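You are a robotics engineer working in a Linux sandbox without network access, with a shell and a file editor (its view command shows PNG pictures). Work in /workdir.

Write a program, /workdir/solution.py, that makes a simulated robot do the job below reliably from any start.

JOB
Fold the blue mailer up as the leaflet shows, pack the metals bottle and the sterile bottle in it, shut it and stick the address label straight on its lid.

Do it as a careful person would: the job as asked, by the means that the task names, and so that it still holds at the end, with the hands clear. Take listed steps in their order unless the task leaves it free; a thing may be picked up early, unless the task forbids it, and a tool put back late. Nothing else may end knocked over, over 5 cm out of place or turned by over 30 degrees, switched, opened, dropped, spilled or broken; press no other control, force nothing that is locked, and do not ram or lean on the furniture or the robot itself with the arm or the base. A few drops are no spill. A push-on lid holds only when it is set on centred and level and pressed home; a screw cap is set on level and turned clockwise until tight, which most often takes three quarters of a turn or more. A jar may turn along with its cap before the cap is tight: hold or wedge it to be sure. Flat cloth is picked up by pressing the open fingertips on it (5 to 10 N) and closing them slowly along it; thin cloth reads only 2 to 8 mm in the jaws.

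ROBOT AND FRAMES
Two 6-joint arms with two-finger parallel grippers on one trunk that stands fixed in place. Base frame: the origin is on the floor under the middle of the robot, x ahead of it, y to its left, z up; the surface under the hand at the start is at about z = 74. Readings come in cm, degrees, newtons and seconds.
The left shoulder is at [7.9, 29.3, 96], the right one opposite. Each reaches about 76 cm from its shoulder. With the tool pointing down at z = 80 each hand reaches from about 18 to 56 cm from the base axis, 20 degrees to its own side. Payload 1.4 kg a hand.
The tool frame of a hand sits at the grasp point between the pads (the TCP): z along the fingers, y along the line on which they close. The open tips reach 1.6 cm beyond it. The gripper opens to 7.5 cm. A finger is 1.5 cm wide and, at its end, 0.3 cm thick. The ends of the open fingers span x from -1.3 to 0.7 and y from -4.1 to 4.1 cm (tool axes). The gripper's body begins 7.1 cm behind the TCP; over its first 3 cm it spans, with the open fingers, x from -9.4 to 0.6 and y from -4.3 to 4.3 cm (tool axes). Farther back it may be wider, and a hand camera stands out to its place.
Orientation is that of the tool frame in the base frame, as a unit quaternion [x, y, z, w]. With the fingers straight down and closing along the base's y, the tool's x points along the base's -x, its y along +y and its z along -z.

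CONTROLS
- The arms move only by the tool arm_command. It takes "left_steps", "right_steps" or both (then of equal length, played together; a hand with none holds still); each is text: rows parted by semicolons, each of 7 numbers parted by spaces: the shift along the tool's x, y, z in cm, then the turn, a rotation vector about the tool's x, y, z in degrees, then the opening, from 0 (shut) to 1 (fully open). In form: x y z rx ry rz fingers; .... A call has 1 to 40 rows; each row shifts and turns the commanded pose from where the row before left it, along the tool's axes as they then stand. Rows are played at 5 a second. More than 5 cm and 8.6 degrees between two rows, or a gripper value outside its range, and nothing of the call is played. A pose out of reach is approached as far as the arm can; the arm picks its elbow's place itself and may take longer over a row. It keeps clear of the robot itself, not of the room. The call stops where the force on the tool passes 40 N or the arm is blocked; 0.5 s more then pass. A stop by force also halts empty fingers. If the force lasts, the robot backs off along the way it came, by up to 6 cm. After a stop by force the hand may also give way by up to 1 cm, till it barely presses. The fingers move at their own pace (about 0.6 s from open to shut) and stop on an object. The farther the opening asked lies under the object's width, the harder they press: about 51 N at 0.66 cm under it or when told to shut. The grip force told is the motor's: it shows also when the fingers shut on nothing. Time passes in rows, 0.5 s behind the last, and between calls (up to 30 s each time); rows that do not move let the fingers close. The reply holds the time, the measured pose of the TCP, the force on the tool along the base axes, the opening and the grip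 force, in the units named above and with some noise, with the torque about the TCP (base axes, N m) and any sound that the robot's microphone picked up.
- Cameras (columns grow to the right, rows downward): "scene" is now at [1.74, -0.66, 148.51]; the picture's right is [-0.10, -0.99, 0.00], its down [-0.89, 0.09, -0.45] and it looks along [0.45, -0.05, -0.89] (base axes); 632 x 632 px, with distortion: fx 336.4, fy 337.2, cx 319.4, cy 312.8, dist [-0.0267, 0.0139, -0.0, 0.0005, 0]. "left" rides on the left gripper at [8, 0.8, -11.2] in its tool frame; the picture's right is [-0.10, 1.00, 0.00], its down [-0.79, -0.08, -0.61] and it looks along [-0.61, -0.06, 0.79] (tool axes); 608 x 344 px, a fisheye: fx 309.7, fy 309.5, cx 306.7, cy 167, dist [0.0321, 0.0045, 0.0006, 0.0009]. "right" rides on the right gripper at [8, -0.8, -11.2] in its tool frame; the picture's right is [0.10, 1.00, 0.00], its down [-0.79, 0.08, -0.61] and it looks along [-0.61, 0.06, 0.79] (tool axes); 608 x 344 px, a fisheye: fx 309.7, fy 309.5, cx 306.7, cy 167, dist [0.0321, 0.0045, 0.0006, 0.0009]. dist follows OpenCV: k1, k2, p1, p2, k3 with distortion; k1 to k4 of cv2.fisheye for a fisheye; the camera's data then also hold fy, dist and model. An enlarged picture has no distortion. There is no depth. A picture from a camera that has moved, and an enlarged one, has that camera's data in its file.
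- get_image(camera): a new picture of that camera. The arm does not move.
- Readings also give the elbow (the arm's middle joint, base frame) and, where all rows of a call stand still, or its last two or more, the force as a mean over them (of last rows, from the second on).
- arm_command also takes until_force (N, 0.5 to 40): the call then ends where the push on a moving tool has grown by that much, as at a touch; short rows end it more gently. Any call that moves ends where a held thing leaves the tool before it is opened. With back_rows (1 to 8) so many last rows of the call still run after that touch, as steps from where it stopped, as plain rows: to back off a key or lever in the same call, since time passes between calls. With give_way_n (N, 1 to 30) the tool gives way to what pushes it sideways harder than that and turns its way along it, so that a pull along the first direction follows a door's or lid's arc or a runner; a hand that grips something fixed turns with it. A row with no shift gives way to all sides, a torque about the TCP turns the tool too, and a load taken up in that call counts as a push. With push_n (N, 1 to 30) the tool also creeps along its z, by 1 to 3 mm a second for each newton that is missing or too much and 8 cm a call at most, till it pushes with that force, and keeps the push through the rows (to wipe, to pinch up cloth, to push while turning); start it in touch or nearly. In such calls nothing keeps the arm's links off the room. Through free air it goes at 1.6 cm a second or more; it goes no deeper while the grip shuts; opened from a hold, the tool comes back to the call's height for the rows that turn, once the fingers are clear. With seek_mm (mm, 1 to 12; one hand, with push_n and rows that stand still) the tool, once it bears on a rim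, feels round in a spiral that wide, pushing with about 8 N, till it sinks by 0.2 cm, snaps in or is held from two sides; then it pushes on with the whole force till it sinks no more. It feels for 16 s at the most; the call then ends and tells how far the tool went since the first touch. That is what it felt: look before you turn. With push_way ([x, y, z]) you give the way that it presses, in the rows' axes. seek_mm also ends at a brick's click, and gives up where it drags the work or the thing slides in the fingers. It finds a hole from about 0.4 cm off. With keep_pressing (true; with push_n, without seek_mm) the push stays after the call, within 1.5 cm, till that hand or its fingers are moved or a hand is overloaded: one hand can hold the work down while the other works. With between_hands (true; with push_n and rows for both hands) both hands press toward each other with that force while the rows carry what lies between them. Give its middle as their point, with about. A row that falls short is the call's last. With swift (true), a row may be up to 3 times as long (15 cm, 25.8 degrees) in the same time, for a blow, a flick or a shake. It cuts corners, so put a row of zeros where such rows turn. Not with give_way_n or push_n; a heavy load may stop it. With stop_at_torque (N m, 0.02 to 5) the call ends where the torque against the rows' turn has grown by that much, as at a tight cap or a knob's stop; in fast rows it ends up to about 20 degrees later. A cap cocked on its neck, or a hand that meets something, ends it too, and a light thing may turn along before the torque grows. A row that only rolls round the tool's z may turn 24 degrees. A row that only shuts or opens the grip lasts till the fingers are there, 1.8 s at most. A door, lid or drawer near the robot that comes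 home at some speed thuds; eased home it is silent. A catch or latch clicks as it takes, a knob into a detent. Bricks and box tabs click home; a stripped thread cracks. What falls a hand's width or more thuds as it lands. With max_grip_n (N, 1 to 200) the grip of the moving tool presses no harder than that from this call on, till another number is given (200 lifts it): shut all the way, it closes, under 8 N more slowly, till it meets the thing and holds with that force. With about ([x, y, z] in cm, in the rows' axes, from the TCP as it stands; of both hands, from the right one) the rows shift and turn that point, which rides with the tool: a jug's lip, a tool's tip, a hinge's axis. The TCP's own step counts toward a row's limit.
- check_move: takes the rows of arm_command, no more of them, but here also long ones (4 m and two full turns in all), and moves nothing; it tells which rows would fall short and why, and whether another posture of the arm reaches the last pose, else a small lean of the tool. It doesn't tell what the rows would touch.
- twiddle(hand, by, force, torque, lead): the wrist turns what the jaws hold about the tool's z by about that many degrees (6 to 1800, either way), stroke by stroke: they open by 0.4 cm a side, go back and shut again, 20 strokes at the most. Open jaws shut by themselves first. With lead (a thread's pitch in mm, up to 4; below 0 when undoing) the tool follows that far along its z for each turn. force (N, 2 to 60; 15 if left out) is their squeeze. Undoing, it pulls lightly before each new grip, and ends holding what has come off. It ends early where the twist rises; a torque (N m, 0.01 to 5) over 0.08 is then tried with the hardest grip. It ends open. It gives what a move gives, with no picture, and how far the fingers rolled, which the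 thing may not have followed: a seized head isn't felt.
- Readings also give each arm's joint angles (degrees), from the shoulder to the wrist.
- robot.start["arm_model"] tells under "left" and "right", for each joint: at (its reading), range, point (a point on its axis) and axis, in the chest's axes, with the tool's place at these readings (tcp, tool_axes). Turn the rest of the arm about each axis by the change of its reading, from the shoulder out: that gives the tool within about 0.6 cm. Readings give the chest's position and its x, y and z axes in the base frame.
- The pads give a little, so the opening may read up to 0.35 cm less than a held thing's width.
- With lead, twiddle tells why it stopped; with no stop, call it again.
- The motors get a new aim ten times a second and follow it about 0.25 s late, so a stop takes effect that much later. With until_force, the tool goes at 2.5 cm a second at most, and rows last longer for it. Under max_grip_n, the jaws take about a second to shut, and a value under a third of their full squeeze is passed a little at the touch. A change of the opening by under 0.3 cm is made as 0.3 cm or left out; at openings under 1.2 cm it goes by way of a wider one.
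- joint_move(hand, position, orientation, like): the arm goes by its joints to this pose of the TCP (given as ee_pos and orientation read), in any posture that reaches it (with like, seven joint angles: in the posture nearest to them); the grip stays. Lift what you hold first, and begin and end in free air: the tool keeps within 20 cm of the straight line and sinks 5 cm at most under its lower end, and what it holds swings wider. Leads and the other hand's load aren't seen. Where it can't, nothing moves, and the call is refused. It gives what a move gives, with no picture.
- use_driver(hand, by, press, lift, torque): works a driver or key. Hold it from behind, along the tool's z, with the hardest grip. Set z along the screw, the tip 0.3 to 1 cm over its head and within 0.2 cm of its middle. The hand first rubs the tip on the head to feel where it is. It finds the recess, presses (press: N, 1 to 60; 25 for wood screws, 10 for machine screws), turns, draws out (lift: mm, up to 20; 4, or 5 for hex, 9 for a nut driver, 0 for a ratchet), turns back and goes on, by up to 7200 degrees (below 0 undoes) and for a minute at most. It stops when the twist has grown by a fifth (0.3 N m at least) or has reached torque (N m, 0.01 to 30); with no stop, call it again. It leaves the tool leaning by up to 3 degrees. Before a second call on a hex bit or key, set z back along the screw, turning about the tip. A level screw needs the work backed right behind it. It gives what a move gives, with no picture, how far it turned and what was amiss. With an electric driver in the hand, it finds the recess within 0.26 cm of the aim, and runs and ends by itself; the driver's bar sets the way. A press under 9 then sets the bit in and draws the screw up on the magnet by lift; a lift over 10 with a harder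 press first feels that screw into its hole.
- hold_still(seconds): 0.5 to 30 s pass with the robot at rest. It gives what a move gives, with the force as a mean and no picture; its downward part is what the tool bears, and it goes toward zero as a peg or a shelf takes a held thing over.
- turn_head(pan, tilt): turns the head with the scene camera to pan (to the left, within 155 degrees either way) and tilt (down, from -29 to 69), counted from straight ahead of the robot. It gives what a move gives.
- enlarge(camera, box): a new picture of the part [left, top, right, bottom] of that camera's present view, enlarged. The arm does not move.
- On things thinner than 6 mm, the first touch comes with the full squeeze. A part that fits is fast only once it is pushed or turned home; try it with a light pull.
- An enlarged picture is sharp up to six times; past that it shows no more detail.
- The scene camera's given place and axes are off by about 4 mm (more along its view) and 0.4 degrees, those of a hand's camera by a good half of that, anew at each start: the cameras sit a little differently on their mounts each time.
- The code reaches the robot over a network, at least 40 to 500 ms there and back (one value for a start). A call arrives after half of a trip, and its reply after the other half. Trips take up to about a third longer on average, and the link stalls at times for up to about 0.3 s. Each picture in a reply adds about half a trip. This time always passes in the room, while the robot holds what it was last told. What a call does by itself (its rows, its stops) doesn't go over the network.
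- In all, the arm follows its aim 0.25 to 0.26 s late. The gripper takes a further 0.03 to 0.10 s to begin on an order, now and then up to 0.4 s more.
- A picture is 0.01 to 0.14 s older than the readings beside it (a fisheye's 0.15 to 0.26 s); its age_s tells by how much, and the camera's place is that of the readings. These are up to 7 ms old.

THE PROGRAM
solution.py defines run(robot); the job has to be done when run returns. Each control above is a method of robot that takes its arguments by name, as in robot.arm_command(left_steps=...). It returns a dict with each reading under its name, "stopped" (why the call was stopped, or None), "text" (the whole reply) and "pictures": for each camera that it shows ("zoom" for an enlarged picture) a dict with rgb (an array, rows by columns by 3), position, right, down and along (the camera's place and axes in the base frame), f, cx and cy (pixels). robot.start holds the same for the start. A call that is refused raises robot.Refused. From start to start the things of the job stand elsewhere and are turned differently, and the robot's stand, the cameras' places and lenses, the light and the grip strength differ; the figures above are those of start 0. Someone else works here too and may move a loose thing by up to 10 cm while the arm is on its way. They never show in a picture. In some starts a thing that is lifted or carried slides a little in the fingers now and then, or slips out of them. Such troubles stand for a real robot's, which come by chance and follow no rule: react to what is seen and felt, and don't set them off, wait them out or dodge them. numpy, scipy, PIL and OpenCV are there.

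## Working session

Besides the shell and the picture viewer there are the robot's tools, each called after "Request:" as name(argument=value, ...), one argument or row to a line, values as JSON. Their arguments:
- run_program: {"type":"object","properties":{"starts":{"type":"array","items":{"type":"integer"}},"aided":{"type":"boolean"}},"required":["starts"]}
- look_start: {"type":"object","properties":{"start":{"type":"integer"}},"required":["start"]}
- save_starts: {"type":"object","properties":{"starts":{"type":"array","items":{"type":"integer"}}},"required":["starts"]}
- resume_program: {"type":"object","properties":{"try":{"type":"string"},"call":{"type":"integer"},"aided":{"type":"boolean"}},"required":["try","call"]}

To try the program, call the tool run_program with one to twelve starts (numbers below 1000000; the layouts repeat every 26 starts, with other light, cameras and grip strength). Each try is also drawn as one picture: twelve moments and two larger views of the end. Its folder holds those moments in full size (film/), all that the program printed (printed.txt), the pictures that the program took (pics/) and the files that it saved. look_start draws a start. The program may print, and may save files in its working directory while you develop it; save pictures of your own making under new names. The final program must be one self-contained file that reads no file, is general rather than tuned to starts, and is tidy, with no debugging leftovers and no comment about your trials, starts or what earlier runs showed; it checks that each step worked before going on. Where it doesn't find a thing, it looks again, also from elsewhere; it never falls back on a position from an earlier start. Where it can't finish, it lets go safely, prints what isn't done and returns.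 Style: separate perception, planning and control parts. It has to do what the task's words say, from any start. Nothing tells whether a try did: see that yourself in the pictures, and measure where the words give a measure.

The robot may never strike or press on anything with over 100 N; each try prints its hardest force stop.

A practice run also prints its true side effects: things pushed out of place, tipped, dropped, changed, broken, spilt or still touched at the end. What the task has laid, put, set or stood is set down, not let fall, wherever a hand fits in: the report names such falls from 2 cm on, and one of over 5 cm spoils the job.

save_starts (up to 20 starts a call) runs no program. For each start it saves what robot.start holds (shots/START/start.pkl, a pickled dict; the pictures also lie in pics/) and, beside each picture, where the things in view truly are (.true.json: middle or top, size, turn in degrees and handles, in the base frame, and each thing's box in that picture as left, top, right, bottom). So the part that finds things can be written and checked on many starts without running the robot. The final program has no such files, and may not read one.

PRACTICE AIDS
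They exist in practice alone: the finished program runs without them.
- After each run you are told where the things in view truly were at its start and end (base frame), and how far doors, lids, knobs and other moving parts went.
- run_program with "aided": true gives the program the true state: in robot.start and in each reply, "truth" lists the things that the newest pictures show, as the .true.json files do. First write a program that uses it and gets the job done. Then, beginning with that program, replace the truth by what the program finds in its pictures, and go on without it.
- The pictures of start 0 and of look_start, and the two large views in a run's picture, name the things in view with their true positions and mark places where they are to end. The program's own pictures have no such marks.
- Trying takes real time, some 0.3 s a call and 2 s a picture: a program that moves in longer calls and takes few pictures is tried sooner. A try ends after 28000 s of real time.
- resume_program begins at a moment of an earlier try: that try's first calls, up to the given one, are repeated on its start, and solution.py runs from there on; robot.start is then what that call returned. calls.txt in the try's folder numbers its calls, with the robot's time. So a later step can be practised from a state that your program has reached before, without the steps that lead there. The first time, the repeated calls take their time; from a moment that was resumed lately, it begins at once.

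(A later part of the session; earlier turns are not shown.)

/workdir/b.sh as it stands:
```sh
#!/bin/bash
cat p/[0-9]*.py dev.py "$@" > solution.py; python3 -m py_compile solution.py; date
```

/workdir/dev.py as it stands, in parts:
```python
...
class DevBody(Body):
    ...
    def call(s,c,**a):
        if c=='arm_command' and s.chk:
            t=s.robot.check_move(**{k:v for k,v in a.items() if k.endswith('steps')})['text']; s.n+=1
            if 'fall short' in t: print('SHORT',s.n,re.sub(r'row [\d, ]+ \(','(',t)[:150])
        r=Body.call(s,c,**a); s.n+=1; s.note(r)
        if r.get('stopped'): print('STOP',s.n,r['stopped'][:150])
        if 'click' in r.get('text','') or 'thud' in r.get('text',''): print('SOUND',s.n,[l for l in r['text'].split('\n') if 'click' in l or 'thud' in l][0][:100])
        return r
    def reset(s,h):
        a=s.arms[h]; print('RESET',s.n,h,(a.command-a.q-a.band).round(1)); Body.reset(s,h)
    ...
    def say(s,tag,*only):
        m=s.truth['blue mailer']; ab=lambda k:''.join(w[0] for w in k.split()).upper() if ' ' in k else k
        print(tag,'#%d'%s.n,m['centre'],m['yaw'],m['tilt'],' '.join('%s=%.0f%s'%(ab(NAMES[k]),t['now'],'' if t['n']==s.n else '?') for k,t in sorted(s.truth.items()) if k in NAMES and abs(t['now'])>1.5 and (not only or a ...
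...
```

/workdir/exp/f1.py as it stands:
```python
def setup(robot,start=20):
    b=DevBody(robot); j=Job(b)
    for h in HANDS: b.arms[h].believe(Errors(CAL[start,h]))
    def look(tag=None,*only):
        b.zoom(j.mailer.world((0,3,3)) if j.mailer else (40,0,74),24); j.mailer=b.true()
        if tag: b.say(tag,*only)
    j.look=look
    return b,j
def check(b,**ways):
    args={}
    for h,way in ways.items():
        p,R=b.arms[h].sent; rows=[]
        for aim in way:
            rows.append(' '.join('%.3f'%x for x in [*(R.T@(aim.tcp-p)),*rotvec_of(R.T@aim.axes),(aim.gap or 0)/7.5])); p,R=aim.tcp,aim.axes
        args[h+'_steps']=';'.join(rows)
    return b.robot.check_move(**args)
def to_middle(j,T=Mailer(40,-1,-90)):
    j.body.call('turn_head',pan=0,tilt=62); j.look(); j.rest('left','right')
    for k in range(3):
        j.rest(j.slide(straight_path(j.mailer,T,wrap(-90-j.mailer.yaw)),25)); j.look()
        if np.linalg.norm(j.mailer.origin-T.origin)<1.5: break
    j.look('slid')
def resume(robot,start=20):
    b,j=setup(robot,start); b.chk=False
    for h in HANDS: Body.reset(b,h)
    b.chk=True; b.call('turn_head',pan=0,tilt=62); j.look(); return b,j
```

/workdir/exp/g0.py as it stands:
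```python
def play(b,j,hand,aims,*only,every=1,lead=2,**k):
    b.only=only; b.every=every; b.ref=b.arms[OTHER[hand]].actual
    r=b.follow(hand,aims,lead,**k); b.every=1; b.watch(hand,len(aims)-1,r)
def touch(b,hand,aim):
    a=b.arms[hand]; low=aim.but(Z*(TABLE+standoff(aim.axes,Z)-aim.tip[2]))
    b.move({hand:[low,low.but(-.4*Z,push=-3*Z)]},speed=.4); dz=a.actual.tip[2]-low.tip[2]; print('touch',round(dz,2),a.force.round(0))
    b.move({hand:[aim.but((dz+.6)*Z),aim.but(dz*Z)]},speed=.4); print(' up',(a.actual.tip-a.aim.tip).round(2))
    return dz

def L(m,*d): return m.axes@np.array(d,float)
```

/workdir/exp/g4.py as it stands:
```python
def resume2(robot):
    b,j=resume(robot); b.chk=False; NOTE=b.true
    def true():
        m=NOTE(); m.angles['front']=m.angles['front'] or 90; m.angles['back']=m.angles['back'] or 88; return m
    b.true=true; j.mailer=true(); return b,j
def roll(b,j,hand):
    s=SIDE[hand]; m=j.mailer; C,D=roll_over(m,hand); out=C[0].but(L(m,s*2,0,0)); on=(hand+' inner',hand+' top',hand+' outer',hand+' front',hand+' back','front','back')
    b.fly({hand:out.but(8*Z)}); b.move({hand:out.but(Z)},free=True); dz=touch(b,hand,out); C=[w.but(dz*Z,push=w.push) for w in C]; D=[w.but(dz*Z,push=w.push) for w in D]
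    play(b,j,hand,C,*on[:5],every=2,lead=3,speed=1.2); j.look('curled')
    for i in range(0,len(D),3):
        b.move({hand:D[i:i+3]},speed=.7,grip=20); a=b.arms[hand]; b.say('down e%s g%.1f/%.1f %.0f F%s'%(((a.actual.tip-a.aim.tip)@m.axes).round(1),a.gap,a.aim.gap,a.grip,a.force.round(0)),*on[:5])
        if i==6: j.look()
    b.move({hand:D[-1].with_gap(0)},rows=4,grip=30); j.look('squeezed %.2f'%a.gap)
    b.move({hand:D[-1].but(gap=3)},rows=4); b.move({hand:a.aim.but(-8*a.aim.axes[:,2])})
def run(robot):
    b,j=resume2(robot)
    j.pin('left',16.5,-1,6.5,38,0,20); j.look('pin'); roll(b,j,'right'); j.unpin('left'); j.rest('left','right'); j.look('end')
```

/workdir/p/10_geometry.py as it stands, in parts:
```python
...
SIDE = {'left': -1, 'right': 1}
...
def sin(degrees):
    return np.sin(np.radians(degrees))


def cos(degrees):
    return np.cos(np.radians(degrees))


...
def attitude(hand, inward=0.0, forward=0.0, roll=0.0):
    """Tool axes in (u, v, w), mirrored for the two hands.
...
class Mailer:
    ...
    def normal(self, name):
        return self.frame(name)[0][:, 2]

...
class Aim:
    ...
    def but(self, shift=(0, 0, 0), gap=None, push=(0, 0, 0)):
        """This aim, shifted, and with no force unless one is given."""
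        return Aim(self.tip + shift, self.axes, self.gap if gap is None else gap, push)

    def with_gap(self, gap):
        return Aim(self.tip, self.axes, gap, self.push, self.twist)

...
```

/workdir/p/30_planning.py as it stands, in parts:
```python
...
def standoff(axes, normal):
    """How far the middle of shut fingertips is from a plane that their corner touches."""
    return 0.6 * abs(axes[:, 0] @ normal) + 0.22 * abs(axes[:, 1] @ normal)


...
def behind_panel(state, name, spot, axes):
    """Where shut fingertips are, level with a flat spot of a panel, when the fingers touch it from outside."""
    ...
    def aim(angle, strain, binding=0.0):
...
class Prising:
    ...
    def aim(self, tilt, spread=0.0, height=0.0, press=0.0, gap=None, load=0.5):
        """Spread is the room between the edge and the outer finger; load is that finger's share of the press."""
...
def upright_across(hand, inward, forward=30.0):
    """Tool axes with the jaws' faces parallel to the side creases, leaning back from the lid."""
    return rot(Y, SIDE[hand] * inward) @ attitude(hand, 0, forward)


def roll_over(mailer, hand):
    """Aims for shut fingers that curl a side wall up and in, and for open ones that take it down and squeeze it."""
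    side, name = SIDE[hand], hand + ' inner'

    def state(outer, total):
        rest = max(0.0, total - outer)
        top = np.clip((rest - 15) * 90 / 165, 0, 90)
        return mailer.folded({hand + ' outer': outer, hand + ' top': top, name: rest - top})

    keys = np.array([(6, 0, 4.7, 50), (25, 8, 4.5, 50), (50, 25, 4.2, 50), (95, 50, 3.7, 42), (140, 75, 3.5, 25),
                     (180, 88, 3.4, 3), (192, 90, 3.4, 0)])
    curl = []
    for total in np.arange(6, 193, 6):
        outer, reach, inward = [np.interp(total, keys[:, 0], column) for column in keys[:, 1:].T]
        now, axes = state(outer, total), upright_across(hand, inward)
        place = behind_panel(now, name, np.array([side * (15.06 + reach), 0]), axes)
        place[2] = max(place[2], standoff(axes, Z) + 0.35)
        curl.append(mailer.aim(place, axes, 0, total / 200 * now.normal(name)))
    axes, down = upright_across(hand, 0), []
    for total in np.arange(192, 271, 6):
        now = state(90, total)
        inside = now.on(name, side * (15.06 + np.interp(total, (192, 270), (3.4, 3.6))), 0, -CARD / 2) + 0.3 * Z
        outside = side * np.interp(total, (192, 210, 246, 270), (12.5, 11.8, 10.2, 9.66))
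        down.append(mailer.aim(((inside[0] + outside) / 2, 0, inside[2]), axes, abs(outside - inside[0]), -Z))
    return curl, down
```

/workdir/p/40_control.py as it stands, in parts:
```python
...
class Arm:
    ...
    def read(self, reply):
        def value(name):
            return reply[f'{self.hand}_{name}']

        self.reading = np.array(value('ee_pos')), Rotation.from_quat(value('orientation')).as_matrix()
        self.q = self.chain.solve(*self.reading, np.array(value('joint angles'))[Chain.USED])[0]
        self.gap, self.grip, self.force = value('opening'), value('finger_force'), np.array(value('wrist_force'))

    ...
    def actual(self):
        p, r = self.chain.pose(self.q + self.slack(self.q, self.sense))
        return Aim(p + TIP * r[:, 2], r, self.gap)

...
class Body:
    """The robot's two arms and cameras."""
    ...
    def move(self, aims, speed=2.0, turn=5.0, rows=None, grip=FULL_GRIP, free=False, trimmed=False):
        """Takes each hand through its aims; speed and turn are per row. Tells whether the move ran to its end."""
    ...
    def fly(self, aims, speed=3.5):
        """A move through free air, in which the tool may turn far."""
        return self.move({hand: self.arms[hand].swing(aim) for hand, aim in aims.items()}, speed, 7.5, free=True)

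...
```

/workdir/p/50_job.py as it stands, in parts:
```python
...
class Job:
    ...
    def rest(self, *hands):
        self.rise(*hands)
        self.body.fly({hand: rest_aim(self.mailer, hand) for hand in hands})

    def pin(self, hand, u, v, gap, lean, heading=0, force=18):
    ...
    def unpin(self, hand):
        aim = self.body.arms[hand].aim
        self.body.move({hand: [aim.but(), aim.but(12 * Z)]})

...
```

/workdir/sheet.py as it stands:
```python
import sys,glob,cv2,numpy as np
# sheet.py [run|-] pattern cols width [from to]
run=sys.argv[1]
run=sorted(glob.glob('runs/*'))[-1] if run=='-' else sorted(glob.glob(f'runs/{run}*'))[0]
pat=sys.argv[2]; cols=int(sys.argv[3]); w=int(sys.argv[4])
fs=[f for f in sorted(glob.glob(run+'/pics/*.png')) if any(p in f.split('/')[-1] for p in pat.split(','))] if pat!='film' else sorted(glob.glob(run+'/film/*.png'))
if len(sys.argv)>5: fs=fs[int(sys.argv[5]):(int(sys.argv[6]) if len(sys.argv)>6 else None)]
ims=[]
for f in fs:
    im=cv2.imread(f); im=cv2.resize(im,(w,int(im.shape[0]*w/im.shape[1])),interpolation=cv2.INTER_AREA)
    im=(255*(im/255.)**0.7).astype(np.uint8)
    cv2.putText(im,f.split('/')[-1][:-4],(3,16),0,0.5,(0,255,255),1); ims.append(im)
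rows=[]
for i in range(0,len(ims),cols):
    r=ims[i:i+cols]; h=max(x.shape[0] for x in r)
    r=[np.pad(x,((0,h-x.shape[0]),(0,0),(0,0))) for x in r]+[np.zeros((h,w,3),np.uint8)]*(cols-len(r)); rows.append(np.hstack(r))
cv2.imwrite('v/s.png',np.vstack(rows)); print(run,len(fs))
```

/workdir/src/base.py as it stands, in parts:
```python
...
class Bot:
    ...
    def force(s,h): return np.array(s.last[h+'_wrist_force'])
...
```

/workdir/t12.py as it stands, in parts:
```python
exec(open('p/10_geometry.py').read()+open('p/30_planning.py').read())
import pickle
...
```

Request:
resume_program(
  try="049_start20",
  call=245,
  aided=true,
)

```text
start 20: the program ran to its end; ended at 553 s after 42 calls; force stops 0; side effects: none; picture: runs/050_start20/film.png
truly, at the start (base frame, cm): blue mailer middle [37.1, 5.7, 74.1], turned -92.0 degrees; metals bottle middle [34.9, 36.2, 75.7], turned 122.0 degrees; blue mailer inside top [37.5, 5.6, 74.2], turned -92.0 degrees; sterile bottle middle [55.1, 32.0, 75.7], turned -4.0 degrees; address label middle [40.3, -43.4, 81.5], turned -75.0 degrees; blue mailer left inner wall middle [37.8, 23.2, 74.1], turned to 0.0 degrees (shut 90.0, open 0.0); blue mailer left wall top middle [37.7, 20.5, 74.1], turned to 0.0 degrees (shut 90.0, open 0.0); blue mailer right front ear middle [29.1, -5.7, 74.1], turned to -0.0 degrees (shut 90.0, open 0.0); blue mailer left front ear middle [29.9, 17.6, 74.1], turned to -0.0 degrees (shut 90.0, open 0.0); blue mailer left outer wall middle [37.6, 17.8, 74.1], turned to 0.0 degrees (shut 90.0, open 0.0); blue mailer right outer wall middle [36.7, -6.4, 74.1], turned to 0.0 degrees (shut 90.0, open 0.0); blue mailer right wall top middle [36.6, -9.2, 74.1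], turned to 0.0 degrees (shut 90.0, open 0.0); blue mailer right inner wall middle [36.5, -11.8, 74.1], turned to 0.0 degrees (shut 90.0, open 0.0); blue mailer left back ear middle [45.2, 17.0, 74.1], turned to 0.0 degrees (shut 90.0, open 0.0); blue mailer front wall middle [29.4, 5.9, 74.1], turned to 0.0 degrees (shut 90.0, open 0.0); blue mailer right back ear middle [44.3, -6.2, 74.1], turned to 0.0 degrees (shut 90.0, open 0.0)
truly, at the end (base frame, cm): blue mailer middle [39.6, 1.9, 74.1], turned -98.0 degrees; metals bottle middle [34.9, 36.2, 75.7], turned 122.0 degrees; blue mailer inside top [40.0, 1.9, 74.2], turned -98.0 degrees; sterile bottle middle [55.1, 32.0, 75.7], turned -4.0 degrees; address label middle [40.3, -43.4, 81.5], turned -75.0 degrees; blue mailer right inner wall middle [38.1, -8.2, 81.9], turned to 18.0 degrees (shut 90.0, open 0.0); blue mailer left inner wall middle [42.1, 19.3, 74.1], turned to 0.8 degrees (shut 90.0, open 0.0); blue mailer left front ear middle [34.7, 14.3, 76.2], turned to -17.6 degrees (shut 90.0, open 0.0); blue mailer right wall top middle [38.1, -8.5, 79.3], turned to 1.5 degrees (shut 90.0, open 0.0); blue mailer left wall top middle [41.7, 16.6, 74.1], turned to -0.4 degrees (shut 90.0, open 0.0); blue mailer left outer wall middle [41.3, 13.9, 74.1], turned to -0.5 degrees (shut 90.0, open 0.0); blue mailer left lid wing middle [50.9, 10.9, 83.5], turned to -12.0 degrees (shut 90.0, open 0.0); blue mailer right lid wing middle [47.1, -9.8, 83.8], turned to 14.4 degrees (shut 90.0, open 0.0); blue mailer right front ear middle [34.6, -6.4, 77.0], turned to 98.6 degrees (shut 90.0, open 0.0); blue mailer right outer wall middle [38.2, -8.0, 76.6], turned to 79.6 degrees (shut 90.0, open 0.0); blue mailer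 left back ear middle [47.8, 12.5, 76.1], turned to -10.9 degrees (shut 90.0, open 0.0)
truly, parts that move: blue mailer left inner wall turns from 90 (shut) to 0 (open) degrees: 0 at the start, 0 to 3.9 on the way, 0.8 at the end; blue mailer left wall top turns from 90 (shut) to 0 (open) degrees: 0 at the start, -1.2 to 3.4 on the way, -0.4 at the end; blue mailer right front ear turns from 90 (shut) to 0 (open) degrees: -0 at the start, -35 to 168.8 on the way, 98.6 at the end; blue mailer left front ear turns from 90 (shut) to 0 (open) degrees: -0 at the start, -35.4 to -0 on the way, -17.6 at the end; blue mailer left outer wall turns from 90 (shut) to 0 (open) degrees: 0 at the start, -8.3 to 6 on the way, -0.5 at the end; blue mailer right outer wall turns from 90 (shut) to 0 (open) degrees: 0 at the start, -2.6 to 139.6 on the way, 79.6 at the end; blue mailer right wall top turns from 90 (shut) to 0 (open) degrees: 0 at the start, 0 to 8.8 on the way, 1.5 at the end; blue mailer right inner wall turns from 90 (shut) to 0 (open) degrees: 0 at the start, 0 to 30.4 on the way, 18 at the end
pin #11 [39.7, 1.7, 74.1] -97.0 0 back=92 front=86 LBE=-21 LFE=-35 LW=-12 RFE=81? RI=15 RW=14
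touch 0.38 [-6. -5. 14.]
 up [-0.03  0.22  0.08]
6/6 e[ 0.1 -0.1 -0.1] F[ 2. -2. -3.] pin[-0.  0.]-0 #17 [39.7, 1.7, 74.3] -97.0 1 RBE=80 RFE=81 RI=28 RO=8 RT=7
12/12 e[-0.  -0.   0.1] F[-0. -2. -3.] pin[0. 0.]-0 #19 [39.7, 1.9, 76.7] -97.0 12 RBE=80 RFE=81 RI=30 RO=10 RT=8
17/17 e[-0.2 -0.1  0.1] F[-0. -2. -3.] pin[0. 0.]-0 #21 [39.7, 1.8, 76.1] -97.0 9 RBE=85 RFE=85 RI=18 RO=60 RT=2
21/23 e[ 1.1 -0.1 -0.5] F[-3. -4.  0.] pin[0. 0.]-0 #23 [39.7, 1.7, 75.1] -97.0 5 RBE=94 RFE=93 RI=18 RO=91 RT=4
26/25 e[-0.3 -0.1 -0. ] F[-3. -6.  2.] pin[0. 0.]-0 #25 [39.7, 1.8, 75.6] -97.0 5 RBE=148 RFE=163 RI=18 RO=114 RT=5
31/31 e[ 0.9 -0.1 -0.2] F[-3. -7.  0.] pin[0. 0.]-0 #27 [39.7, 1.7, 74.3] -97.0 1 RBE=152 RFE=166 RI=18 RO=122 RT=5
31/31 e[ 0.9 -0.1 -0.2] F[-3. -7.  0.] pin[0. 0.]-0 #27 [39.7, 1.7, 74.3] -97.0 1 RBE=152 RFE=166 RI=18 RO=122 RT=5
curled #28 [39.7, 1.7, 74.3] -97.0 1 back=92? front=72 LBE=-21 LFE=-35 LI=3 LW=-12? LO=-6 LT=2 RBE=152 RFE=166 RI=18 RW=14? RO=123 RT=5
down e[ 0.4 -0.1  0.2] g5.9/6.0 0 F[-1. -1.  4.] #29 [39.7, 1.8, 74.4] -97.0 2 RBE=155 RFE=167 RI=18 RO=129 RT=4
down e[-0.2 -0.   0.9] g4.9/4.8 0 F[-2. -2.  9.] #30 [39.7, 1.8, 74.4] -97.0 2 RBE=159 RFE=169 RI=18 RO=132 RT=9
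down e[-1.2  0.2  1.2] g3.4/3.2 0 F[-3.  1.  9.] #31 [39.7, 1.7, 74.1] -97.0 0 RBE=162 RFE=164 RI=18 RO=138 RT=8
down e[ 0.   0.2 -0. ] g1.9/1.6 0 F[-0.  0.  3.] #33 [39.7, 1.7, 74.1] -97.0 0 RBE=153 RFE=155 RI=18 RO=137
down e[ 0.5 -0.1 -0.1] g0.8/0.6 2 F[ 0.  1. -0.] #34 [39.7, 1.7, 74.1] -97.0 0 RBE=123 RFE=130 RI=18 RO=109
squeezed 0.00 #36 [39.7, 1.7, 74.1] -97.0 0 back=92? front=69 LBE=-8 LFE=-12 LW=-12? RBE=120 RFE=130 RI=18 RW=14? RO=106 RT=2
end #42 [39.6, 1.9, 74.1] -98.0 0 back=92? front=73? LBE=-11 LFE=-18 LW=-12 RBE=95? RFE=99 RI=18 RW=14 RO=80
```

```bash
cd /workdir && python3 - <<'E'
s=open('p/30_planning.py').read()
a=s.index("    keys = np.array([(6, 0, 4.7, 50)")
s=s[:a]+'''    keys = np.array([(6, 0, 4.7, 50), (25, 6, 4.5, 50), (50, 22, 4.2, 50), (95, 48, 3.7, 42), (140, 66, 3.2, 25),
                     (180, 74, 2.9, 3), (192, 78, 2.9, 0)])
    curl = []
    for total in np.arange(6, 193, 6):
        outer, reach, inward = [np.interp(total, keys[:, 0], column) for column in keys[:, 1:].T]
        now, axes = state(outer, total), upright_across(hand, inward)
        place = behind_panel(now, name, np.array([side * (15.06 + reach), 0]), axes)
        place[2] = max(place[2], standoff(axes, Z) + 0.35)
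        curl.append(mailer.aim(place, axes, 0, total / 200 * now.normal(name)))
    axes = upright_across(hand, 0)
    down = [mailer.aim((side * (inside + outside) / 2, 0, height), axes, outside - inside, -Z)
            for inside, outside, height in [(7.4, 7.4, 6.0), (7.4, 13, 6.0), (7.4, 13, 4.0), (7.2, 11.2, 3.4), (7.4, 10.2, 2.2),
                                            (8.2, 9.9, 1.9), (9.02, 9.66, 1.9)]]
    return curl, down
'''
open('p/30_planning.py','w').write(s)
s=open('exp/g4.py').read()
s=s.replace("range(0,len(D),3)","range(len(D))").replace("D[i:i+3]},speed=.7","D[i]},speed=.5").replace("if i==6","if i==3").replace("j.pin('left',16.5,-1,6.5,38,0,20)","j.pin('left',3.5,-1.5,4.5,38,20,18)")
open('exp/g4.py','w').write(s)
E
./b.sh exp/f1.py exp/g0.py exp/g4.py
```

```text
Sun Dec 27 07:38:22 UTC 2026
```

Request:
resume_program(
  try="049_start20",
  call=245,
  aided=true,
)

```text
start 20: the program ran to its end; ended at 554 s after 43 calls; force stops 0; side effects: none; picture: runs/051_start20/film.png
truly, at the start (base frame, cm): blue mailer middle [37.1, 5.7, 74.1], turned -92.0 degrees; metals bottle middle [34.9, 36.2, 75.7], turned 122.0 degrees; blue mailer inside top [37.5, 5.6, 74.2], turned -92.0 degrees; sterile bottle middle [55.1, 32.0, 75.7], turned -4.0 degrees; address label middle [40.3, -43.4, 81.5], turned -75.0 degrees; blue mailer left inner wall middle [37.8, 23.2, 74.1], turned to 0.0 degrees (shut 90.0, open 0.0); blue mailer left wall top middle [37.7, 20.5, 74.1], turned to 0.0 degrees (shut 90.0, open 0.0); blue mailer right front ear middle [29.1, -5.7, 74.1], turned to -0.0 degrees (shut 90.0, open 0.0); blue mailer left front ear middle [29.9, 17.6, 74.1], turned to -0.0 degrees (shut 90.0, open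 0.0); blue mailer left outer wall middle [37.6, 17.8, 74.1], turned to 0.0 degrees (shut 90.0, open 0.0); blue mailer right outer wall middle [36.7, -6.4, 74.1], turned to 0.0 degrees (shut 90.0, open 0.0); blue mailer right wall top middle [36.6, -9.2, 74.1], turned to 0.0 degrees (shut 90.0, open 0.0); blue mailer right inner wall middle [36.5, -11.8, 74.1], turned to 0.0 degrees (shut 90.0, open 0.0); blue mailer left back ear middle [45.2, 17.0, 74.1], turned to 0.0 degrees (shut 90.0, open 0.0); blue mailer front wall middle [29.4, 5.9, 74.1], turned to 0.0 degrees (shut 90.0, open 0.0); blue mailer right back ear middle [44.3, -6.2, 74.1], turned to 0.0 degrees (shut 90.0, open 0.0)
truly, at the end (base frame, cm): blue mailer middle [39.3, 1.6, 74.1], turned -96.0 degrees; metals bottle middle [34.9, 36.2, 75.7], turned 122.0 degrees; blue mailer inside top [39.7, 1.6, 74.2], turned -96.0 degrees; sterile bottle middle [55.1, 32.0, 75.7], turned -4.0 degrees; address label middle [40.3, -43.4, 81.5], turned -75.0 degrees; blue mailer left inner wall middle [41.1, 19.0, 74.1], turned to 0.7 degrees (shut 90.0, open 0.0); blue mailer right wall top middle [38.0, -11.0, 78.2], turned to 37.7 degrees (shut 90.0, open 0.0); blue mailer left front ear middle [33.7, 13.6, 76.3], turned to -32.2 degrees (shut 90.0, open 0.0); blue mailer left lid wing middle [47.2, 11.4, 84.4], turned to -12.0 degrees (shut 90.0, open 0.0); blue mailer right inner wall middle [38.2, -8.9, 79.7], turned to 62.5 degrees (shut 90.0, open 0.0); blue mailer right lid wing middle [44.1, -9.5, 84.5], turned to 14.4 degrees (shut 90.0, open 0.0); blue mailer left wall top middle [40.9, 16.4, 74.1], turned to -0.7 degrees (shut 90.0, open 0.0); blue mailer left outer wall middle [40.6, 13.7, 74.1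], turned to 0.2 degrees (shut 90.0, open 0.0); blue mailer right front ear middle [35.0, -7.6, 76.7], turned to 81.9 degrees (shut 90.0, open 0.0); blue mailer right outer wall middle [38.1, -9.5, 76.1], turned to 51.2 degrees (shut 90.0, open 0.0); blue mailer left back ear middle [46.9, 12.4, 76.3], turned to -21.2 degrees (shut 90.0, open 0.0)
truly, parts that move: blue mailer left inner wall turns from 90 (shut) to 0 (open) degrees: 0 at the start, 0 to 0.8 on the way, 0.7 at the end; blue mailer left wall top turns from 90 (shut) to 0 (open) degrees: 0 at the start, -0.8 to 0 on the way, -0.7 at the end; blue mailer right front ear turns from 90 (shut) to 0 (open) degrees: -0 at the start, -0 to 102.7 on the way, 81.9 at the end; blue mailer left front ear turns from 90 (shut) to 0 (open) degrees: -0 at the start, -34.9 to -0 on the way, -32.2 at the end; blue mailer left outer wall turns from 90 (shut) to 0 (open) degrees: 0 at the start, 0 to 0.2 on the way, 0.2 at the end; blue mailer right outer wall turns from 90 (shut) to 0 (open) degrees: 0 at the start, 0 to 91.4 on the way, 51.2 at the end; blue mailer right wall top turns from 90 (shut) to 0 (open) degrees: 0 at the start, 0 to 68.4 on the way, 37.7 at the end; blue mailer right inner wall turns from 90 (shut) to 0 (open) degrees: 0 at the start, 0 to 111.8 on the way, 62.5 at the end
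STOP 8 stopped in row 7 (left hand): the arm was blocked (forearm on something outside); the commanded pose is now the measured one
pin #11 [39.4, 1.8, 74.1] -96.0 0 back=87 front=82 LBE=-21 LFE=-32 LW=-12 RBE=79 RFE=81 RI=15? RW=14?
touch 0.41 [-6. -6. 13.]
 up [0.01 0.24 0.15]
6/6 e[ 0.1 -0.2 -0.1] F[ 1. -1. -3.] pin[-0. -0.]-0 #17 [39.3, 1.8, 74.1] -96.0 0 RBE=79 RFE=81 RI=28 RO=10 RT=7
12/12 e[-0.1 -0.   0. ] F[-1. -1. -2.] pin[-0. -0.]-0 #19 [39.3, 1.8, 74.1] -96.0 0 RBE=79? RFE=81 RI=33 RO=36 RT=10
18/18 e[-0.2  0.1  0.4] F[-0. -2. -2.] pin[-0. -0.]-0 #21 [39.3, 1.8, 74.1] -96.0 0 RBE=85 RFE=85 RI=30 RO=66 RT=8
24/24 e[ 0.2 -0.1 -0.2] F[-3. -4.  1.] pin[-0. -0.]-0 #23 [39.3, 1.8, 74.1] -96.0 0 RBE=90 RFE=90 RI=25 RO=90 RT=6
29/29 e[-0.   0.1  0.1] F[-3. -4.  3.] pin[-0.1 -0. ]-0 #25 [39.3, 1.8, 74.1] -96.0 0 RBE=99 RFE=97 RI=41 RO=91 RT=41
31/31 e[0.  0.1 0. ] F[-1. -4.  2.] pin[-0.1 -0. ]-0 #26 [39.3, 1.8, 74.1] -96.0 0 RBE=97 RFE=96 RI=39 RO=91 RT=59
curled #27 [39.3, 1.8, 74.1] -96.0 0 back=83 front=82 LBE=-21 LFE=-32 LW=-12? RBE=96 RFE=95 RI=39 RW=14 RO=91 RT=59
down e[-0.1 -0.   0. ] g0.0/0.0 39 F[ 1. -1. -1.] #28 [39.3, 1.8, 74.1] -96.0 0 RBE=90 RFE=90 RI=30 RO=90 RT=45
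down e[-0.2 -0.1  0. ] g5.7/5.6 0 F[2. 4. 0.] #29 [39.3, 1.8, 74.1] -96.0 0 RBE=87 RFE=87 RI=36 RO=78 RT=55
down e[-0.5  0.   0.7] g5.7/5.6 1 F[-1.  3.  5.] #30 [39.3, 1.8, 74.1] -96.0 0 RBE=88 RFE=96 RI=54 RO=81 RT=57
down e[-0.9  0.3  0.7] g4.2/4.0 0 F[-3. -3.  6.] #31 [39.3, 1.8, 74.1] -96.0 0 RBE=89 RFE=102 RI=71 RO=86 RT=44
down e[-0.2  0.1  0.1] g3.0/2.8 0 F[-2. -2.  2.] #33 [39.3, 1.8, 74.1] -96.0 0 RBE=89 RFE=89 RI=83 RO=88 RT=63
down e[-0.   0.1  0.1] g1.6/1.7 1 F[-1.  2.  3.] #34 [39.3, 1.8, 74.1] -96.0 0 RBE=89 RFE=89 RI=97 RO=90 RT=67
down e[ 0.1  0.  -0.1] g0.6/0.6 34 F[ 3.  2. -0.] #35 [39.3, 1.8, 74.1] -96.0 0 RBE=90 RFE=90 RI=112 RO=90 RT=68
squeezed 0.59 #37 [39.3, 1.8, 74.1] -96.0 0 back=84 front=83 LBE=-21 LFE=-32 LW=-12? RBE=90 RFE=90 RI=112 RW=14? RO=90 RT=68
end #43 [39.3, 1.6, 74.1] -96.0 0 back=84? front=83? LBE=-21 LFE=-32 LW=-12 RBE=82? RFE=82 RI=62 RW=14 RO=51 RT=38
```

```bash
cd /workdir && python3 sheet.py - zoom 3 520 -5; cat > exp/g5.py <<'E'
def run(robot):
    b,j=setup(robot); b.chk=False; Body.reset(b,'right'); j.look('start'); a=b.arms['right']; on=('right',)
    A=a.aim.but()
    b.move({'right':A.with_gap(0)},rows=6,grip=8); b.say('light g%.2f %.0f'%(a.gap,a.grip),*on); A=a.aim
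    for n,d in ((5,.2),(10,.5),(15,.9)):
        b.move({'right':A.but(-d*Z,push=-n*Z)},rows=3,grip=8); b.say('down g%.2f %.0f %s %s'%(a.gap,a.grip,a.force,a.actual.tip),*on)
    j.look()
    b.move({'right':A.but(-.9*Z,gap=3)},rows=4); b.move({'right':a.aim.but(-8*a.aim.axes[:,2])}); j.look('end'); b.call('get_image',camera='right')
E
./b.sh exp/f1.py exp/g0.py exp/g4.py exp/g5.py
```

```text
runs/051_start20 5
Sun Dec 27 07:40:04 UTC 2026
```

View /workdir/v/s.png

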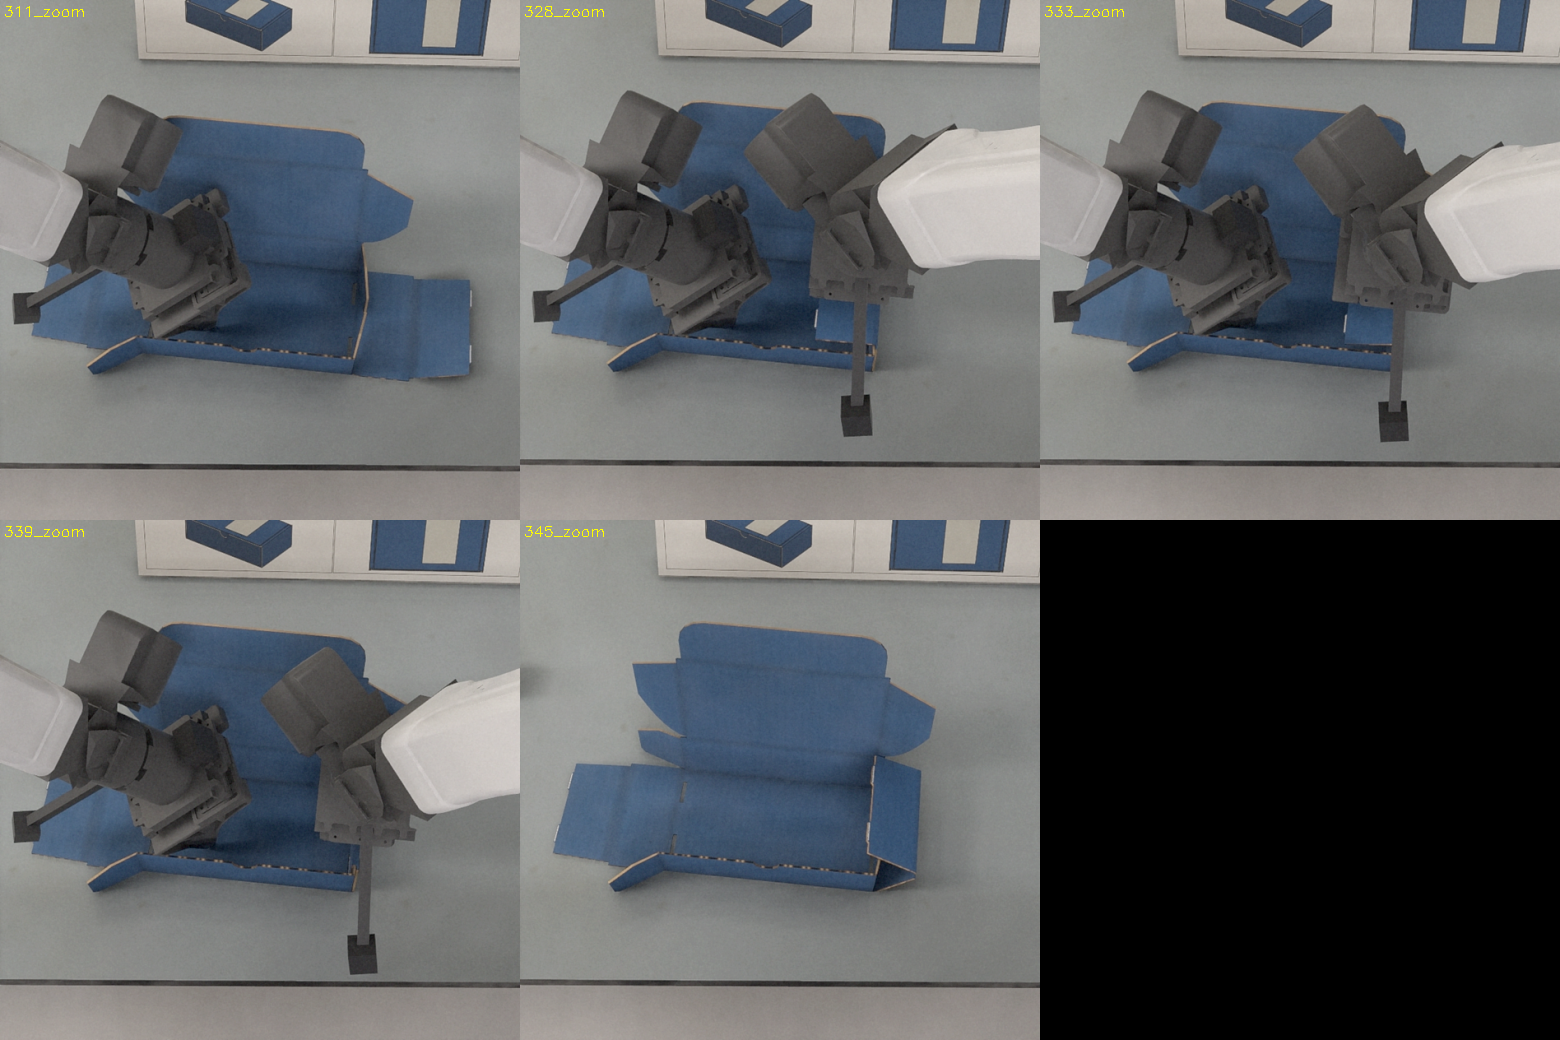

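Request:
resume_program(
  try="051_start20",
  call=279,
  aided=true,
)

```text
start 20: the program ran to its end; ended at 554 s after 12 calls; force stops 0; side effects: kit mailer is still touched; picture: runs/052_start20/film.png
truly, at the start (base frame, cm): blue mailer middle [37.1, 5.7, 74.1], turned -92.0 degrees; metals bottle middle [34.9, 36.2, 75.7], turned 122.0 degrees; blue mailer inside top [37.5, 5.6, 74.2], turned -92.0 degrees; sterile bottle middle [55.1, 32.0, 75.7], turned -4.0 degrees; address label middle [40.3, -43.4, 81.5], turned -75.0 degrees; blue mailer left inner wall middle [37.8, 23.2, 74.1], turned to 0.0 degrees (shut 90.0, open 0.0); blue mailer left wall top middle [37.7, 20.5, 74.1], turned to 0.0 degrees (shut 90.0, open 0.0); blue mailer right front ear middle [29.1, -5.7, 74.1], turned to -0.0 degrees (shut 90.0, open 0.0); blue mailer left front ear middle [29.9, 17.6, 74.1], turned to -0.0 degrees (shut 90.0, open 0.0); blue mailer left outer wall middle [37.6, 17.8, 74.1], turned to 0.0 degrees (shut 90.0, open 0.0); blue mailer right outer wall middle [36.7, -6.4, 74.1], turned to 0.0 degrees (shut 90.0, open 0.0); blue mailer right wall top middle [36.6, -9.2, 74.1], turned to 0.0 degrees (shut 90.0, open 0.0); blue mailer right inner wall middle [36.5, -11.8, 74.1], turned to 0.0 degrees (shut 90.0, open 0.0); blue mailer left back ear middle [45.2, 17.0, 74.1], turned to 0.0 degrees (shut 90.0, open 0.0); blue mailer front wall middle [29.4, 5.9, 74.1], turned to 0.0 degrees (shut 90.0, open 0.0); blue mailer right back ear middle [44.3, -6.2, 74.1], turned to 0.0 degrees (shut 90.0, open 0.0)
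truly, at the end (base frame, cm): blue mailer middle [39.3, 1.8, 74.1], turned -96.0 degrees; metals bottle middle [34.9, 36.2, 75.7], turned 122.0 degrees; blue mailer inside top [39.7, 1.7, 74.2], turned -96.0 degrees; sterile bottle middle [55.1, 32.0, 75.7], turned -4.0 degrees; address label middle [40.3, -43.4, 81.5], turned -75.0 degrees; blue mailer right inner wall middle [38.2, -8.6, 79.5], turned to 65.9 degrees (shut 90.0, open 0.0); blue mailer left outer wall middle [40.5, 13.8, 74.1], turned to 0.2 degrees (shut 90.0, open 0.0); blue mailer front wall middle [33.7, 2.3, 76.6], turned to 83.4 degrees (shut 90.0, open 0.0); blue mailer right front ear middle [35.0, -7.5, 76.7], turned to 82.1 degrees (shut 90.0, open 0.0); blue mailer back wall middle [44.8, 1.2, 76.6], turned to 83.4 degrees (shut 90.0, open 0.0); blue mailer left front ear middle [33.7, 13.7, 76.3], turned to -32.2 degrees (shut 90.0, open 0.0); blue mailer left back ear middle [46.8, 12.5, 76.3], turned to -21.2 degrees (shut 90.0, open 0.0); blue mailer right outer wall middle [38.1, -9.3, 76.1], turned to 51.5 degrees (shut 90.0, open 0.0); blue mailer left wall top middle [40.8, 16.5, 74.1], turned to -0.7 degrees (shut 90.0, open 0.0); blue mailer right lid wing middle [44.1, -9.3, 84.5], turned to 14.4 degrees (shut 90.0, open 0.0); blue mailer right back ear middle [41.6, -8.2, 76.7], turned to 82.1 degrees (shut 90.0, open 0.0)
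truly, parts that move: blue mailer left inner wall turns from 90 (shut) to 0 (open) degrees: 0 at the start, 0 to 0.8 on the way, 0.7 at the end; blue mailer left wall top turns from 90 (shut) to 0 (open) degrees: 0 at the start, -0.8 to 0 on the way, -0.7 at the end; blue mailer right front ear turns from 90 (shut) to 0 (open) degrees: -0 at the start, -0 to 102.7 on the way, 82.1 at the end; blue mailer left front ear turns from 90 (shut) to 0 (open) degrees: -0 at the start, -34.9 to -0 on the way, -32.2 at the end; blue mailer left outer wall turns from 90 (shut) to 0 (open) degrees: 0 at the start, 0 to 0.2 on the way, 0.2 at the end; blue mailer right outer wall turns from 90 (shut) to 0 (open) degrees: 0 at the start, 0 to 91.4 on the way, 51.5 at the end; blue mailer right wall top turns from 90 (shut) to 0 (open) degrees: 0 at the start, 0 to 70.5 on the way, 39.5 at the end; blue mailer right inner wall turns from 90 (shut) to 0 (open) degrees: 0 at the start, 0 to 114.5 on the way, 65.9 at the end
start #3 [39.3, 1.8, 74.1] -96.0 0 back=84 front=84 LBE=-21 LFE=-32 RBE=89 RFE=89 RI=98 RO=89 RT=67
light g0.61 10 #4 [39.3, 1.8, 74.1] -96.0 0 RBE=90 RFE=90 RI=114 RO=90 RT=66
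down g0.61 11 [-0.6 -0.8 10.6] [38.6  -7.43 76.56] #5 [39.3, 1.8, 74.1] -96.0 0 RBE=90 RFE=90 RI=114 RO=90 RT=66
down g0.62 10 [ 0.5 -0.4 11.4] [38.82 -7.36 76.03] #6 [39.3, 1.8, 74.1] -96.0 0 RBE=90 RFE=90 RI=111 RO=90 RT=69
down g0.62 10 [ 0.5 -0.6 15.4] [38.87 -7.34 75.32] #7 [39.3, 1.8, 74.1] -96.0 0 RBE=90 RFE=90 RI=110 RO=90 RT=70
end #11 [39.3, 1.8, 74.1] -96.0 0 back=83 front=83 LBE=-21 LFE=-32 RBE=89? RFE=82 RI=66 RW=14 RO=52 RT=40
```

```bash
cd /workdir && cat > exp/g5.py <<'E'
def squeeze(b,j,hand):
    s=SIDE[hand]; m=j.mailer; a=b.arms[hand]; R=upright_across(hand,0); on=(hand,'front','back')
    D=[m.aim((s*(i+o)/2,0,h+.3),R,o-i,-Z) for i,o,h in [(7.0,14.4,9),(7.0,14.4,6.5),(6.6,14,3.5),(6.5,11.2,3.4),(7.4,10.2,2.2),(8.2,9.9,1.9),(8.9,9.75,1.9)]]
    D=[m.aim((s*(i+o)/2,0,h+.3),R,o-i,-Z) for i,o,h in [(7.0,14.4,10),(7.0,14.4,2.8)]]
    D=[m.aim((s*(i+o)/2,0,h+.3),R,o-i,-Z) for i,o,h in [(9,14,10),(9,14,6),(7.4,12.6,4.6),(7.2,11.2,3.4),(7.4,10.2,2.2),(8.2,9.9,1.9),(8.9,9.75,1.9)]]
    b.fly({hand:D[0].but(4*Z)})
    for d in D:
        b.move({hand:d},speed=.5,grip=10); b.say('down g%.1f %.0f F%s'%(a.gap,a.grip,a.force.round(0)),*on)
    b.move({hand:D[-1].with_gap(0)},rows=6,grip=6); b.say('sq g%.2f %.0f'%(a.gap,a.grip),*on)
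    b.move({hand:a.aim.but(-.8*Z,push=-10*Z)},rows=4,grip=6); j.look('pushed g%.2f %.0f'%(a.gap,a.grip))
    b.move({hand:a.aim.but(gap=3)},rows=4); b.move({hand:a.aim.but(-8*a.aim.axes[:,2])})
def run(robot):
    b,j=resume2(robot); j.pin('left',16.5,-1,6.5,38,0,22); j.look('pin'); m=j.mailer
    R=attitude('right',30,20,60); b.fly({'right':m.aim((4,-8.5,10),R,0)}); b.move({'right':m.aim((4,-7.5,4),R,0)},free=True)
    b.move({'right':m.aim((4,-5.2,4),R,0)},speed=.4); b.say('front in'); b.move({'right':[m.aim((4,-7.5,4),R,0),m.aim((12,-9,14),R,0)]}); j.rest('right')
    R=attitude('right',55,5,0); b.fly({'right':m.aim((17,10,12),R,0)}); b.move({'right':m.aim((7.5,9,8),R,0)},free=True)
    b.move({'right':m.aim((7.5,5,8),R,0)},speed=.5); b.say('back in'); b.move({'right':[m.aim((7.5,9,8),R,0),m.aim((18,9,14),R,0)]}); j.rest('right'); j.look('nudged')
    squeeze(b,j,'right'); j.unpin('left'); j.rest('left','right'); j.look('end')
E
./b.sh exp/f1.py exp/g0.py exp/g4.py exp/g5.py; tail -1 runs/051_start20/calls.txt
```

```text
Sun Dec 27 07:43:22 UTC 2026
288 553.6 s enlarge
```

Request:
resume_program(
  try="051_start20",
  call=288,
  aided=true,
)

```text
start 20: the program ran to its end; ended at 637 s after 42 calls; force stops 1, the hardest at 40 N; side effects: none; picture: runs/053_start20/film.png
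truly, at the start (base frame, cm): blue mailer middle [37.1, 5.7, 74.1], turned -92.0 degrees; metals bottle middle [34.9, 36.2, 75.7], turned 122.0 degrees; blue mailer inside top [37.5, 5.6, 74.2], turned -92.0 degrees; sterile bottle middle [55.1, 32.0, 75.7], turned -4.0 degrees; address label middle [40.3, -43.4, 81.5], turned -75.0 degrees; blue mailer left inner wall middle [37.8, 23.2, 74.1], turned to 0.0 degrees (shut 90.0, open 0.0); blue mailer left wall top middle [37.7, 20.5, 74.1], turned to 0.0 degrees (shut 90.0, open 0.0); blue mailer right front ear middle [29.1, -5.7, 74.1], turned to -0.0 degrees (shut 90.0, open 0.0); blue mailer left front ear middle [29.9, 17.6, 74.1], turned to -0.0 degrees (shut 90.0, open 0.0); blue mailer left outer wall middle [37.6, 17.8, 74.1], turned to 0.0 degrees (shut 90.0, open 0.0); blue mailer right outer wall middle [36.7, -6.4, 74.1], turned to 0.0 degrees (shut 90.0, open 0.0); blue mailer right wall top middle [36.6, -9.2, 74.1], turned to 0.0 degrees (shut 90.0, open 0.0); blue mailer right inner wall middle [36.5, -11.8, 74.1], turned to 0.0 degrees (shut 90.0, open 0.0); blue mailer left back ear middle [45.2, 17.0, 74.1], turned to 0.0 degrees (shut 90.0, open 0.0); blue mailer front wall middle [29.4, 5.9, 74.1], turned to 0.0 degrees (shut 90.0, open 0.0); blue mailer right back ear middle [44.3, -6.2, 74.1], turned to 0.0 degrees (shut 90.0, open 0.0)
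truly, at the end (base frame, cm): blue mailer middle [39.4, 1.7, 74.1], turned -96.0 degrees; metals bottle middle [34.9, 36.2, 75.7], turned 122.0 degrees; blue mailer inside top [39.8, 1.6, 74.2], turned -96.0 degrees; sterile bottle middle [55.1, 32.0, 75.7], turned -4.0 degrees; address label middle [40.3, -43.4, 81.5], turned -75.0 degrees; blue mailer left lid wing middle [46.2, 11.6, 84.5], turned to -11.9 degrees (shut 90.0, open 0.0); blue mailer right wall top middle [38.2, -11.0, 78.3], turned to 37.8 degrees (shut 90.0, open 0.0); blue mailer right lid wing middle [43.4, -9.3, 84.5], turned to 13.3 degrees (shut 90.0, open 0.0); blue mailer right inner wall middle [38.4, -8.8, 79.7], turned to 62.5 degrees (shut 90.0, open 0.0); blue mailer left inner wall middle [41.2, 19.1, 74.1], turned to 0.7 degrees (shut 90.0, open 0.0); blue mailer left front ear middle [34.1, 13.5, 76.4], turned to -32.2 degrees (shut 90.0, open 0.0); blue mailer right outer wall middle [38.3, -9.4, 76.1], turned to 51.4 degrees (shut 90.0, open 0.0); blue mailer right front ear middle [35.5, -7.4, 76.4], turned to 87.5 degrees (shut 90.0, open 0.0); blue mailer left wall top middle [40.9, 16.4, 74.1], turned to -0.8 degrees (shut 90.0, open 0.0); blue mailer left outer wall middle [40.6, 13.7, 74.1], turned to 0.1 degrees (shut 90.0, open 0.0); blue mailer right back ear middle [41.6, -8.1, 76.5], turned to 86.3 degrees (shut 90.0, open 0.0)
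truly, parts that move: blue mailer left inner wall turns from 90 (shut) to 0 (open) degrees: 0 at the start, 0 to 1.1 on the way, 0.7 at the end; blue mailer left wall top turns from 90 (shut) to 0 (open) degrees: 0 at the start, -0.9 to 0 on the way, -0.8 at the end; blue mailer right front ear turns from 90 (shut) to 0 (open) degrees: -0 at the start, -0 to 151 on the way, 87.5 at the end; blue mailer left front ear turns from 90 (shut) to 0 (open) degrees: -0 at the start, -32.2 to -0 on the way, -32.2 at the end; blue mailer left outer wall turns from 90 (shut) to 0 (open) degrees: 0 at the start, -0.1 to 0.2 on the way, 0.1 at the end; blue mailer right outer wall turns from 90 (shut) to 0 (open) degrees: 0 at the start, 0 to 90.1 on the way, 51.4 at the end; blue mailer right wall top turns from 90 (shut) to 0 (open) degrees: 0 at the start, 0 to 68.4 on the way, 37.8 at the end; blue mailer right inner wall turns from 90 (shut) to 0 (open) degrees: 0 at the start, 0 to 111.8 on the way, 62.5 at the end
pin #11 [39.3, 1.6, 74.1] -96.0 0 back=84 front=83 LBE=-21 LFE=-32 LW=-12 RBE=82? RFE=82? RI=62 RW=14? RO=51? RT=38
front in #14 [39.3, 1.6, 74.1] -96.0 0 back=84? front=92 LBE=-21 LFE=-32 LW=-12? RBE=82 RFE=88 RI=62 RW=14? RO=50 RT=38
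back in #20 [39.3, 1.6, 74.2] -96.0 0 back=84? front=92? LBE=-21 LFE=-32 LW=-12? lid=3 RBE=88 RFE=88? RI=63 RW=3 RO=49 RT=38
nudged #24 [39.2, 1.6, 74.1] -96.0 0 back=90 front=92 LBE=-21 LFE=-32 LW=-12 RBE=87? RFE=88? RI=63? RW=13 RO=49? RT=38
down g5.0 0 F[-0.  1.  1.] #26 [39.2, 1.6, 74.1] -96.0 0 back=90? front=92? LBE=-21 LFE=-32 RBE=87 RFE=88 RI=63 RW=13 RO=49 RT=38
down g5.0 0 F[0. 0. 3.] #27 [39.2, 1.6, 74.1] -96.0 0 back=90? front=92? LBE=-21 LFE=-32 RBE=86 RFE=88 RI=73 RW=13 RO=47 RT=42
down g5.2 0 F[-7. -7. 12.] #28 [39.2, 1.6, 74.1] -96.0 0 back=90? front=92? LBE=-21 LFE=-32 RBE=96 RFE=95 RI=80 RW=13 RO=49 RT=41
down g4.2 0 F[-11.  -9.  20.] #29 [39.2, 1.6, 74.1] -96.0 0 back=90? front=92? LBE=-21 LFE=-32 RBE=102 RFE=103 RI=84 RW=13 RO=50 RT=36
down g2.7 0 F[-12.  -8.  27.] #30 [39.3, 1.7, 74.1] -96.0 0 back=90? front=92? LBE=-21 LFE=-32 RBE=111 RFE=113 RI=88 RW=13 RO=52 RT=32
down g1.6 0 F[-12.  -4.  28.] #31 [39.3, 1.7, 74.1] -96.0 0 back=90? front=92? LBE=-21 LFE=-32 RBE=120 RFE=125 RI=88 RW=13 RO=53 RT=32
down g0.9 0 F[-11.  -2.  27.] #32 [39.3, 1.7, 74.1] -96.0 0 back=90? front=92? LBE=-21 LFE=-32 RBE=129 RFE=136 RI=88 RW=13 RO=54 RT=32
sq g0.00 24 #33 [39.4, 1.7, 74.1] -96.0 0 back=90? front=92? LBE=-21 LFE=-32 RBE=137 RFE=145 RI=88 RW=13 RO=55 RT=32
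STOP 34 stopped in row 4 (right hand): the force on the tool passed its limit at 40 N (the readings are from after the stop); the commanded pose is now the me
pushed g0.00 0 #35 [39.4, 1.7, 74.1] -96.0 0 back=90? front=92? LBE=-21 LFE=-32 LW=-12? RBE=144 RFE=150 RI=84 RW=13 RO=55 RT=35
RESET 40 left [ 6.7  3.6 -0.7  2.4 12.2  3.9]
end #42 [39.4, 1.7, 74.1] -96.0 0 back=89? front=90? LBE=-21? LFE=-32 LW=-12 RBE=86 RFE=88 RI=62 RW=13 RO=51 RT=38
```

```bash
cd /workdir && cat > exp/g5.py <<'E'
def squeeze(b,j,hand):
    s=SIDE[hand]; m=j.mailer; a=b.arms[hand]; on=(hand,)
    D=[m.aim((s*(o-g/2*cos(t)),0,h+.3+g/2*sin(t)),upright_across(hand,t),g,(-s*f,0,0)) for o,h,t,g,f in [(13.4,9,30,7.5,0),(13,2.6,30,7.5,0),(9.75,2.6,30,7.5,2.5),(9.75,2.6,40,5,2.5),(9.75,2.5,20,3.4,1),(9.75,2.1,5,2,0),(9.75,1.9,0,.85,0)]]
    b.fly({hand:D[0].but(4*Z)})
    for d in D:
        b.move({hand:d},speed=.5,grip=10); b.say('down g%.1f %.0f F%s'%(a.gap,a.grip,a.force.round(0)),*on)
    b.move({hand:D[-1].with_gap(0)},rows=6,grip=6); b.say('sq g%.2f %.0f'%(a.gap,a.grip),*on)
    b.move({hand:a.aim.but(-.8*Z,push=-8*Z)},rows=4,grip=6); j.look('pushed g%.2f %.0f'%(a.gap,a.grip))
    b.move({hand:a.aim.but(gap=3)},rows=4); b.move({hand:a.aim.but(-8*a.aim.axes[:,2])})
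def run(robot):
    b,j=setup(robot); b.chk=False; Body.reset(b,'right'); j.look()
    squeeze(b,j,'right'); j.rest('right'); j.look('end')
E
./b.sh exp/f1.py exp/g0.py exp/g4.py exp/g5.py
```

```text
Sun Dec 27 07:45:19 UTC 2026
```

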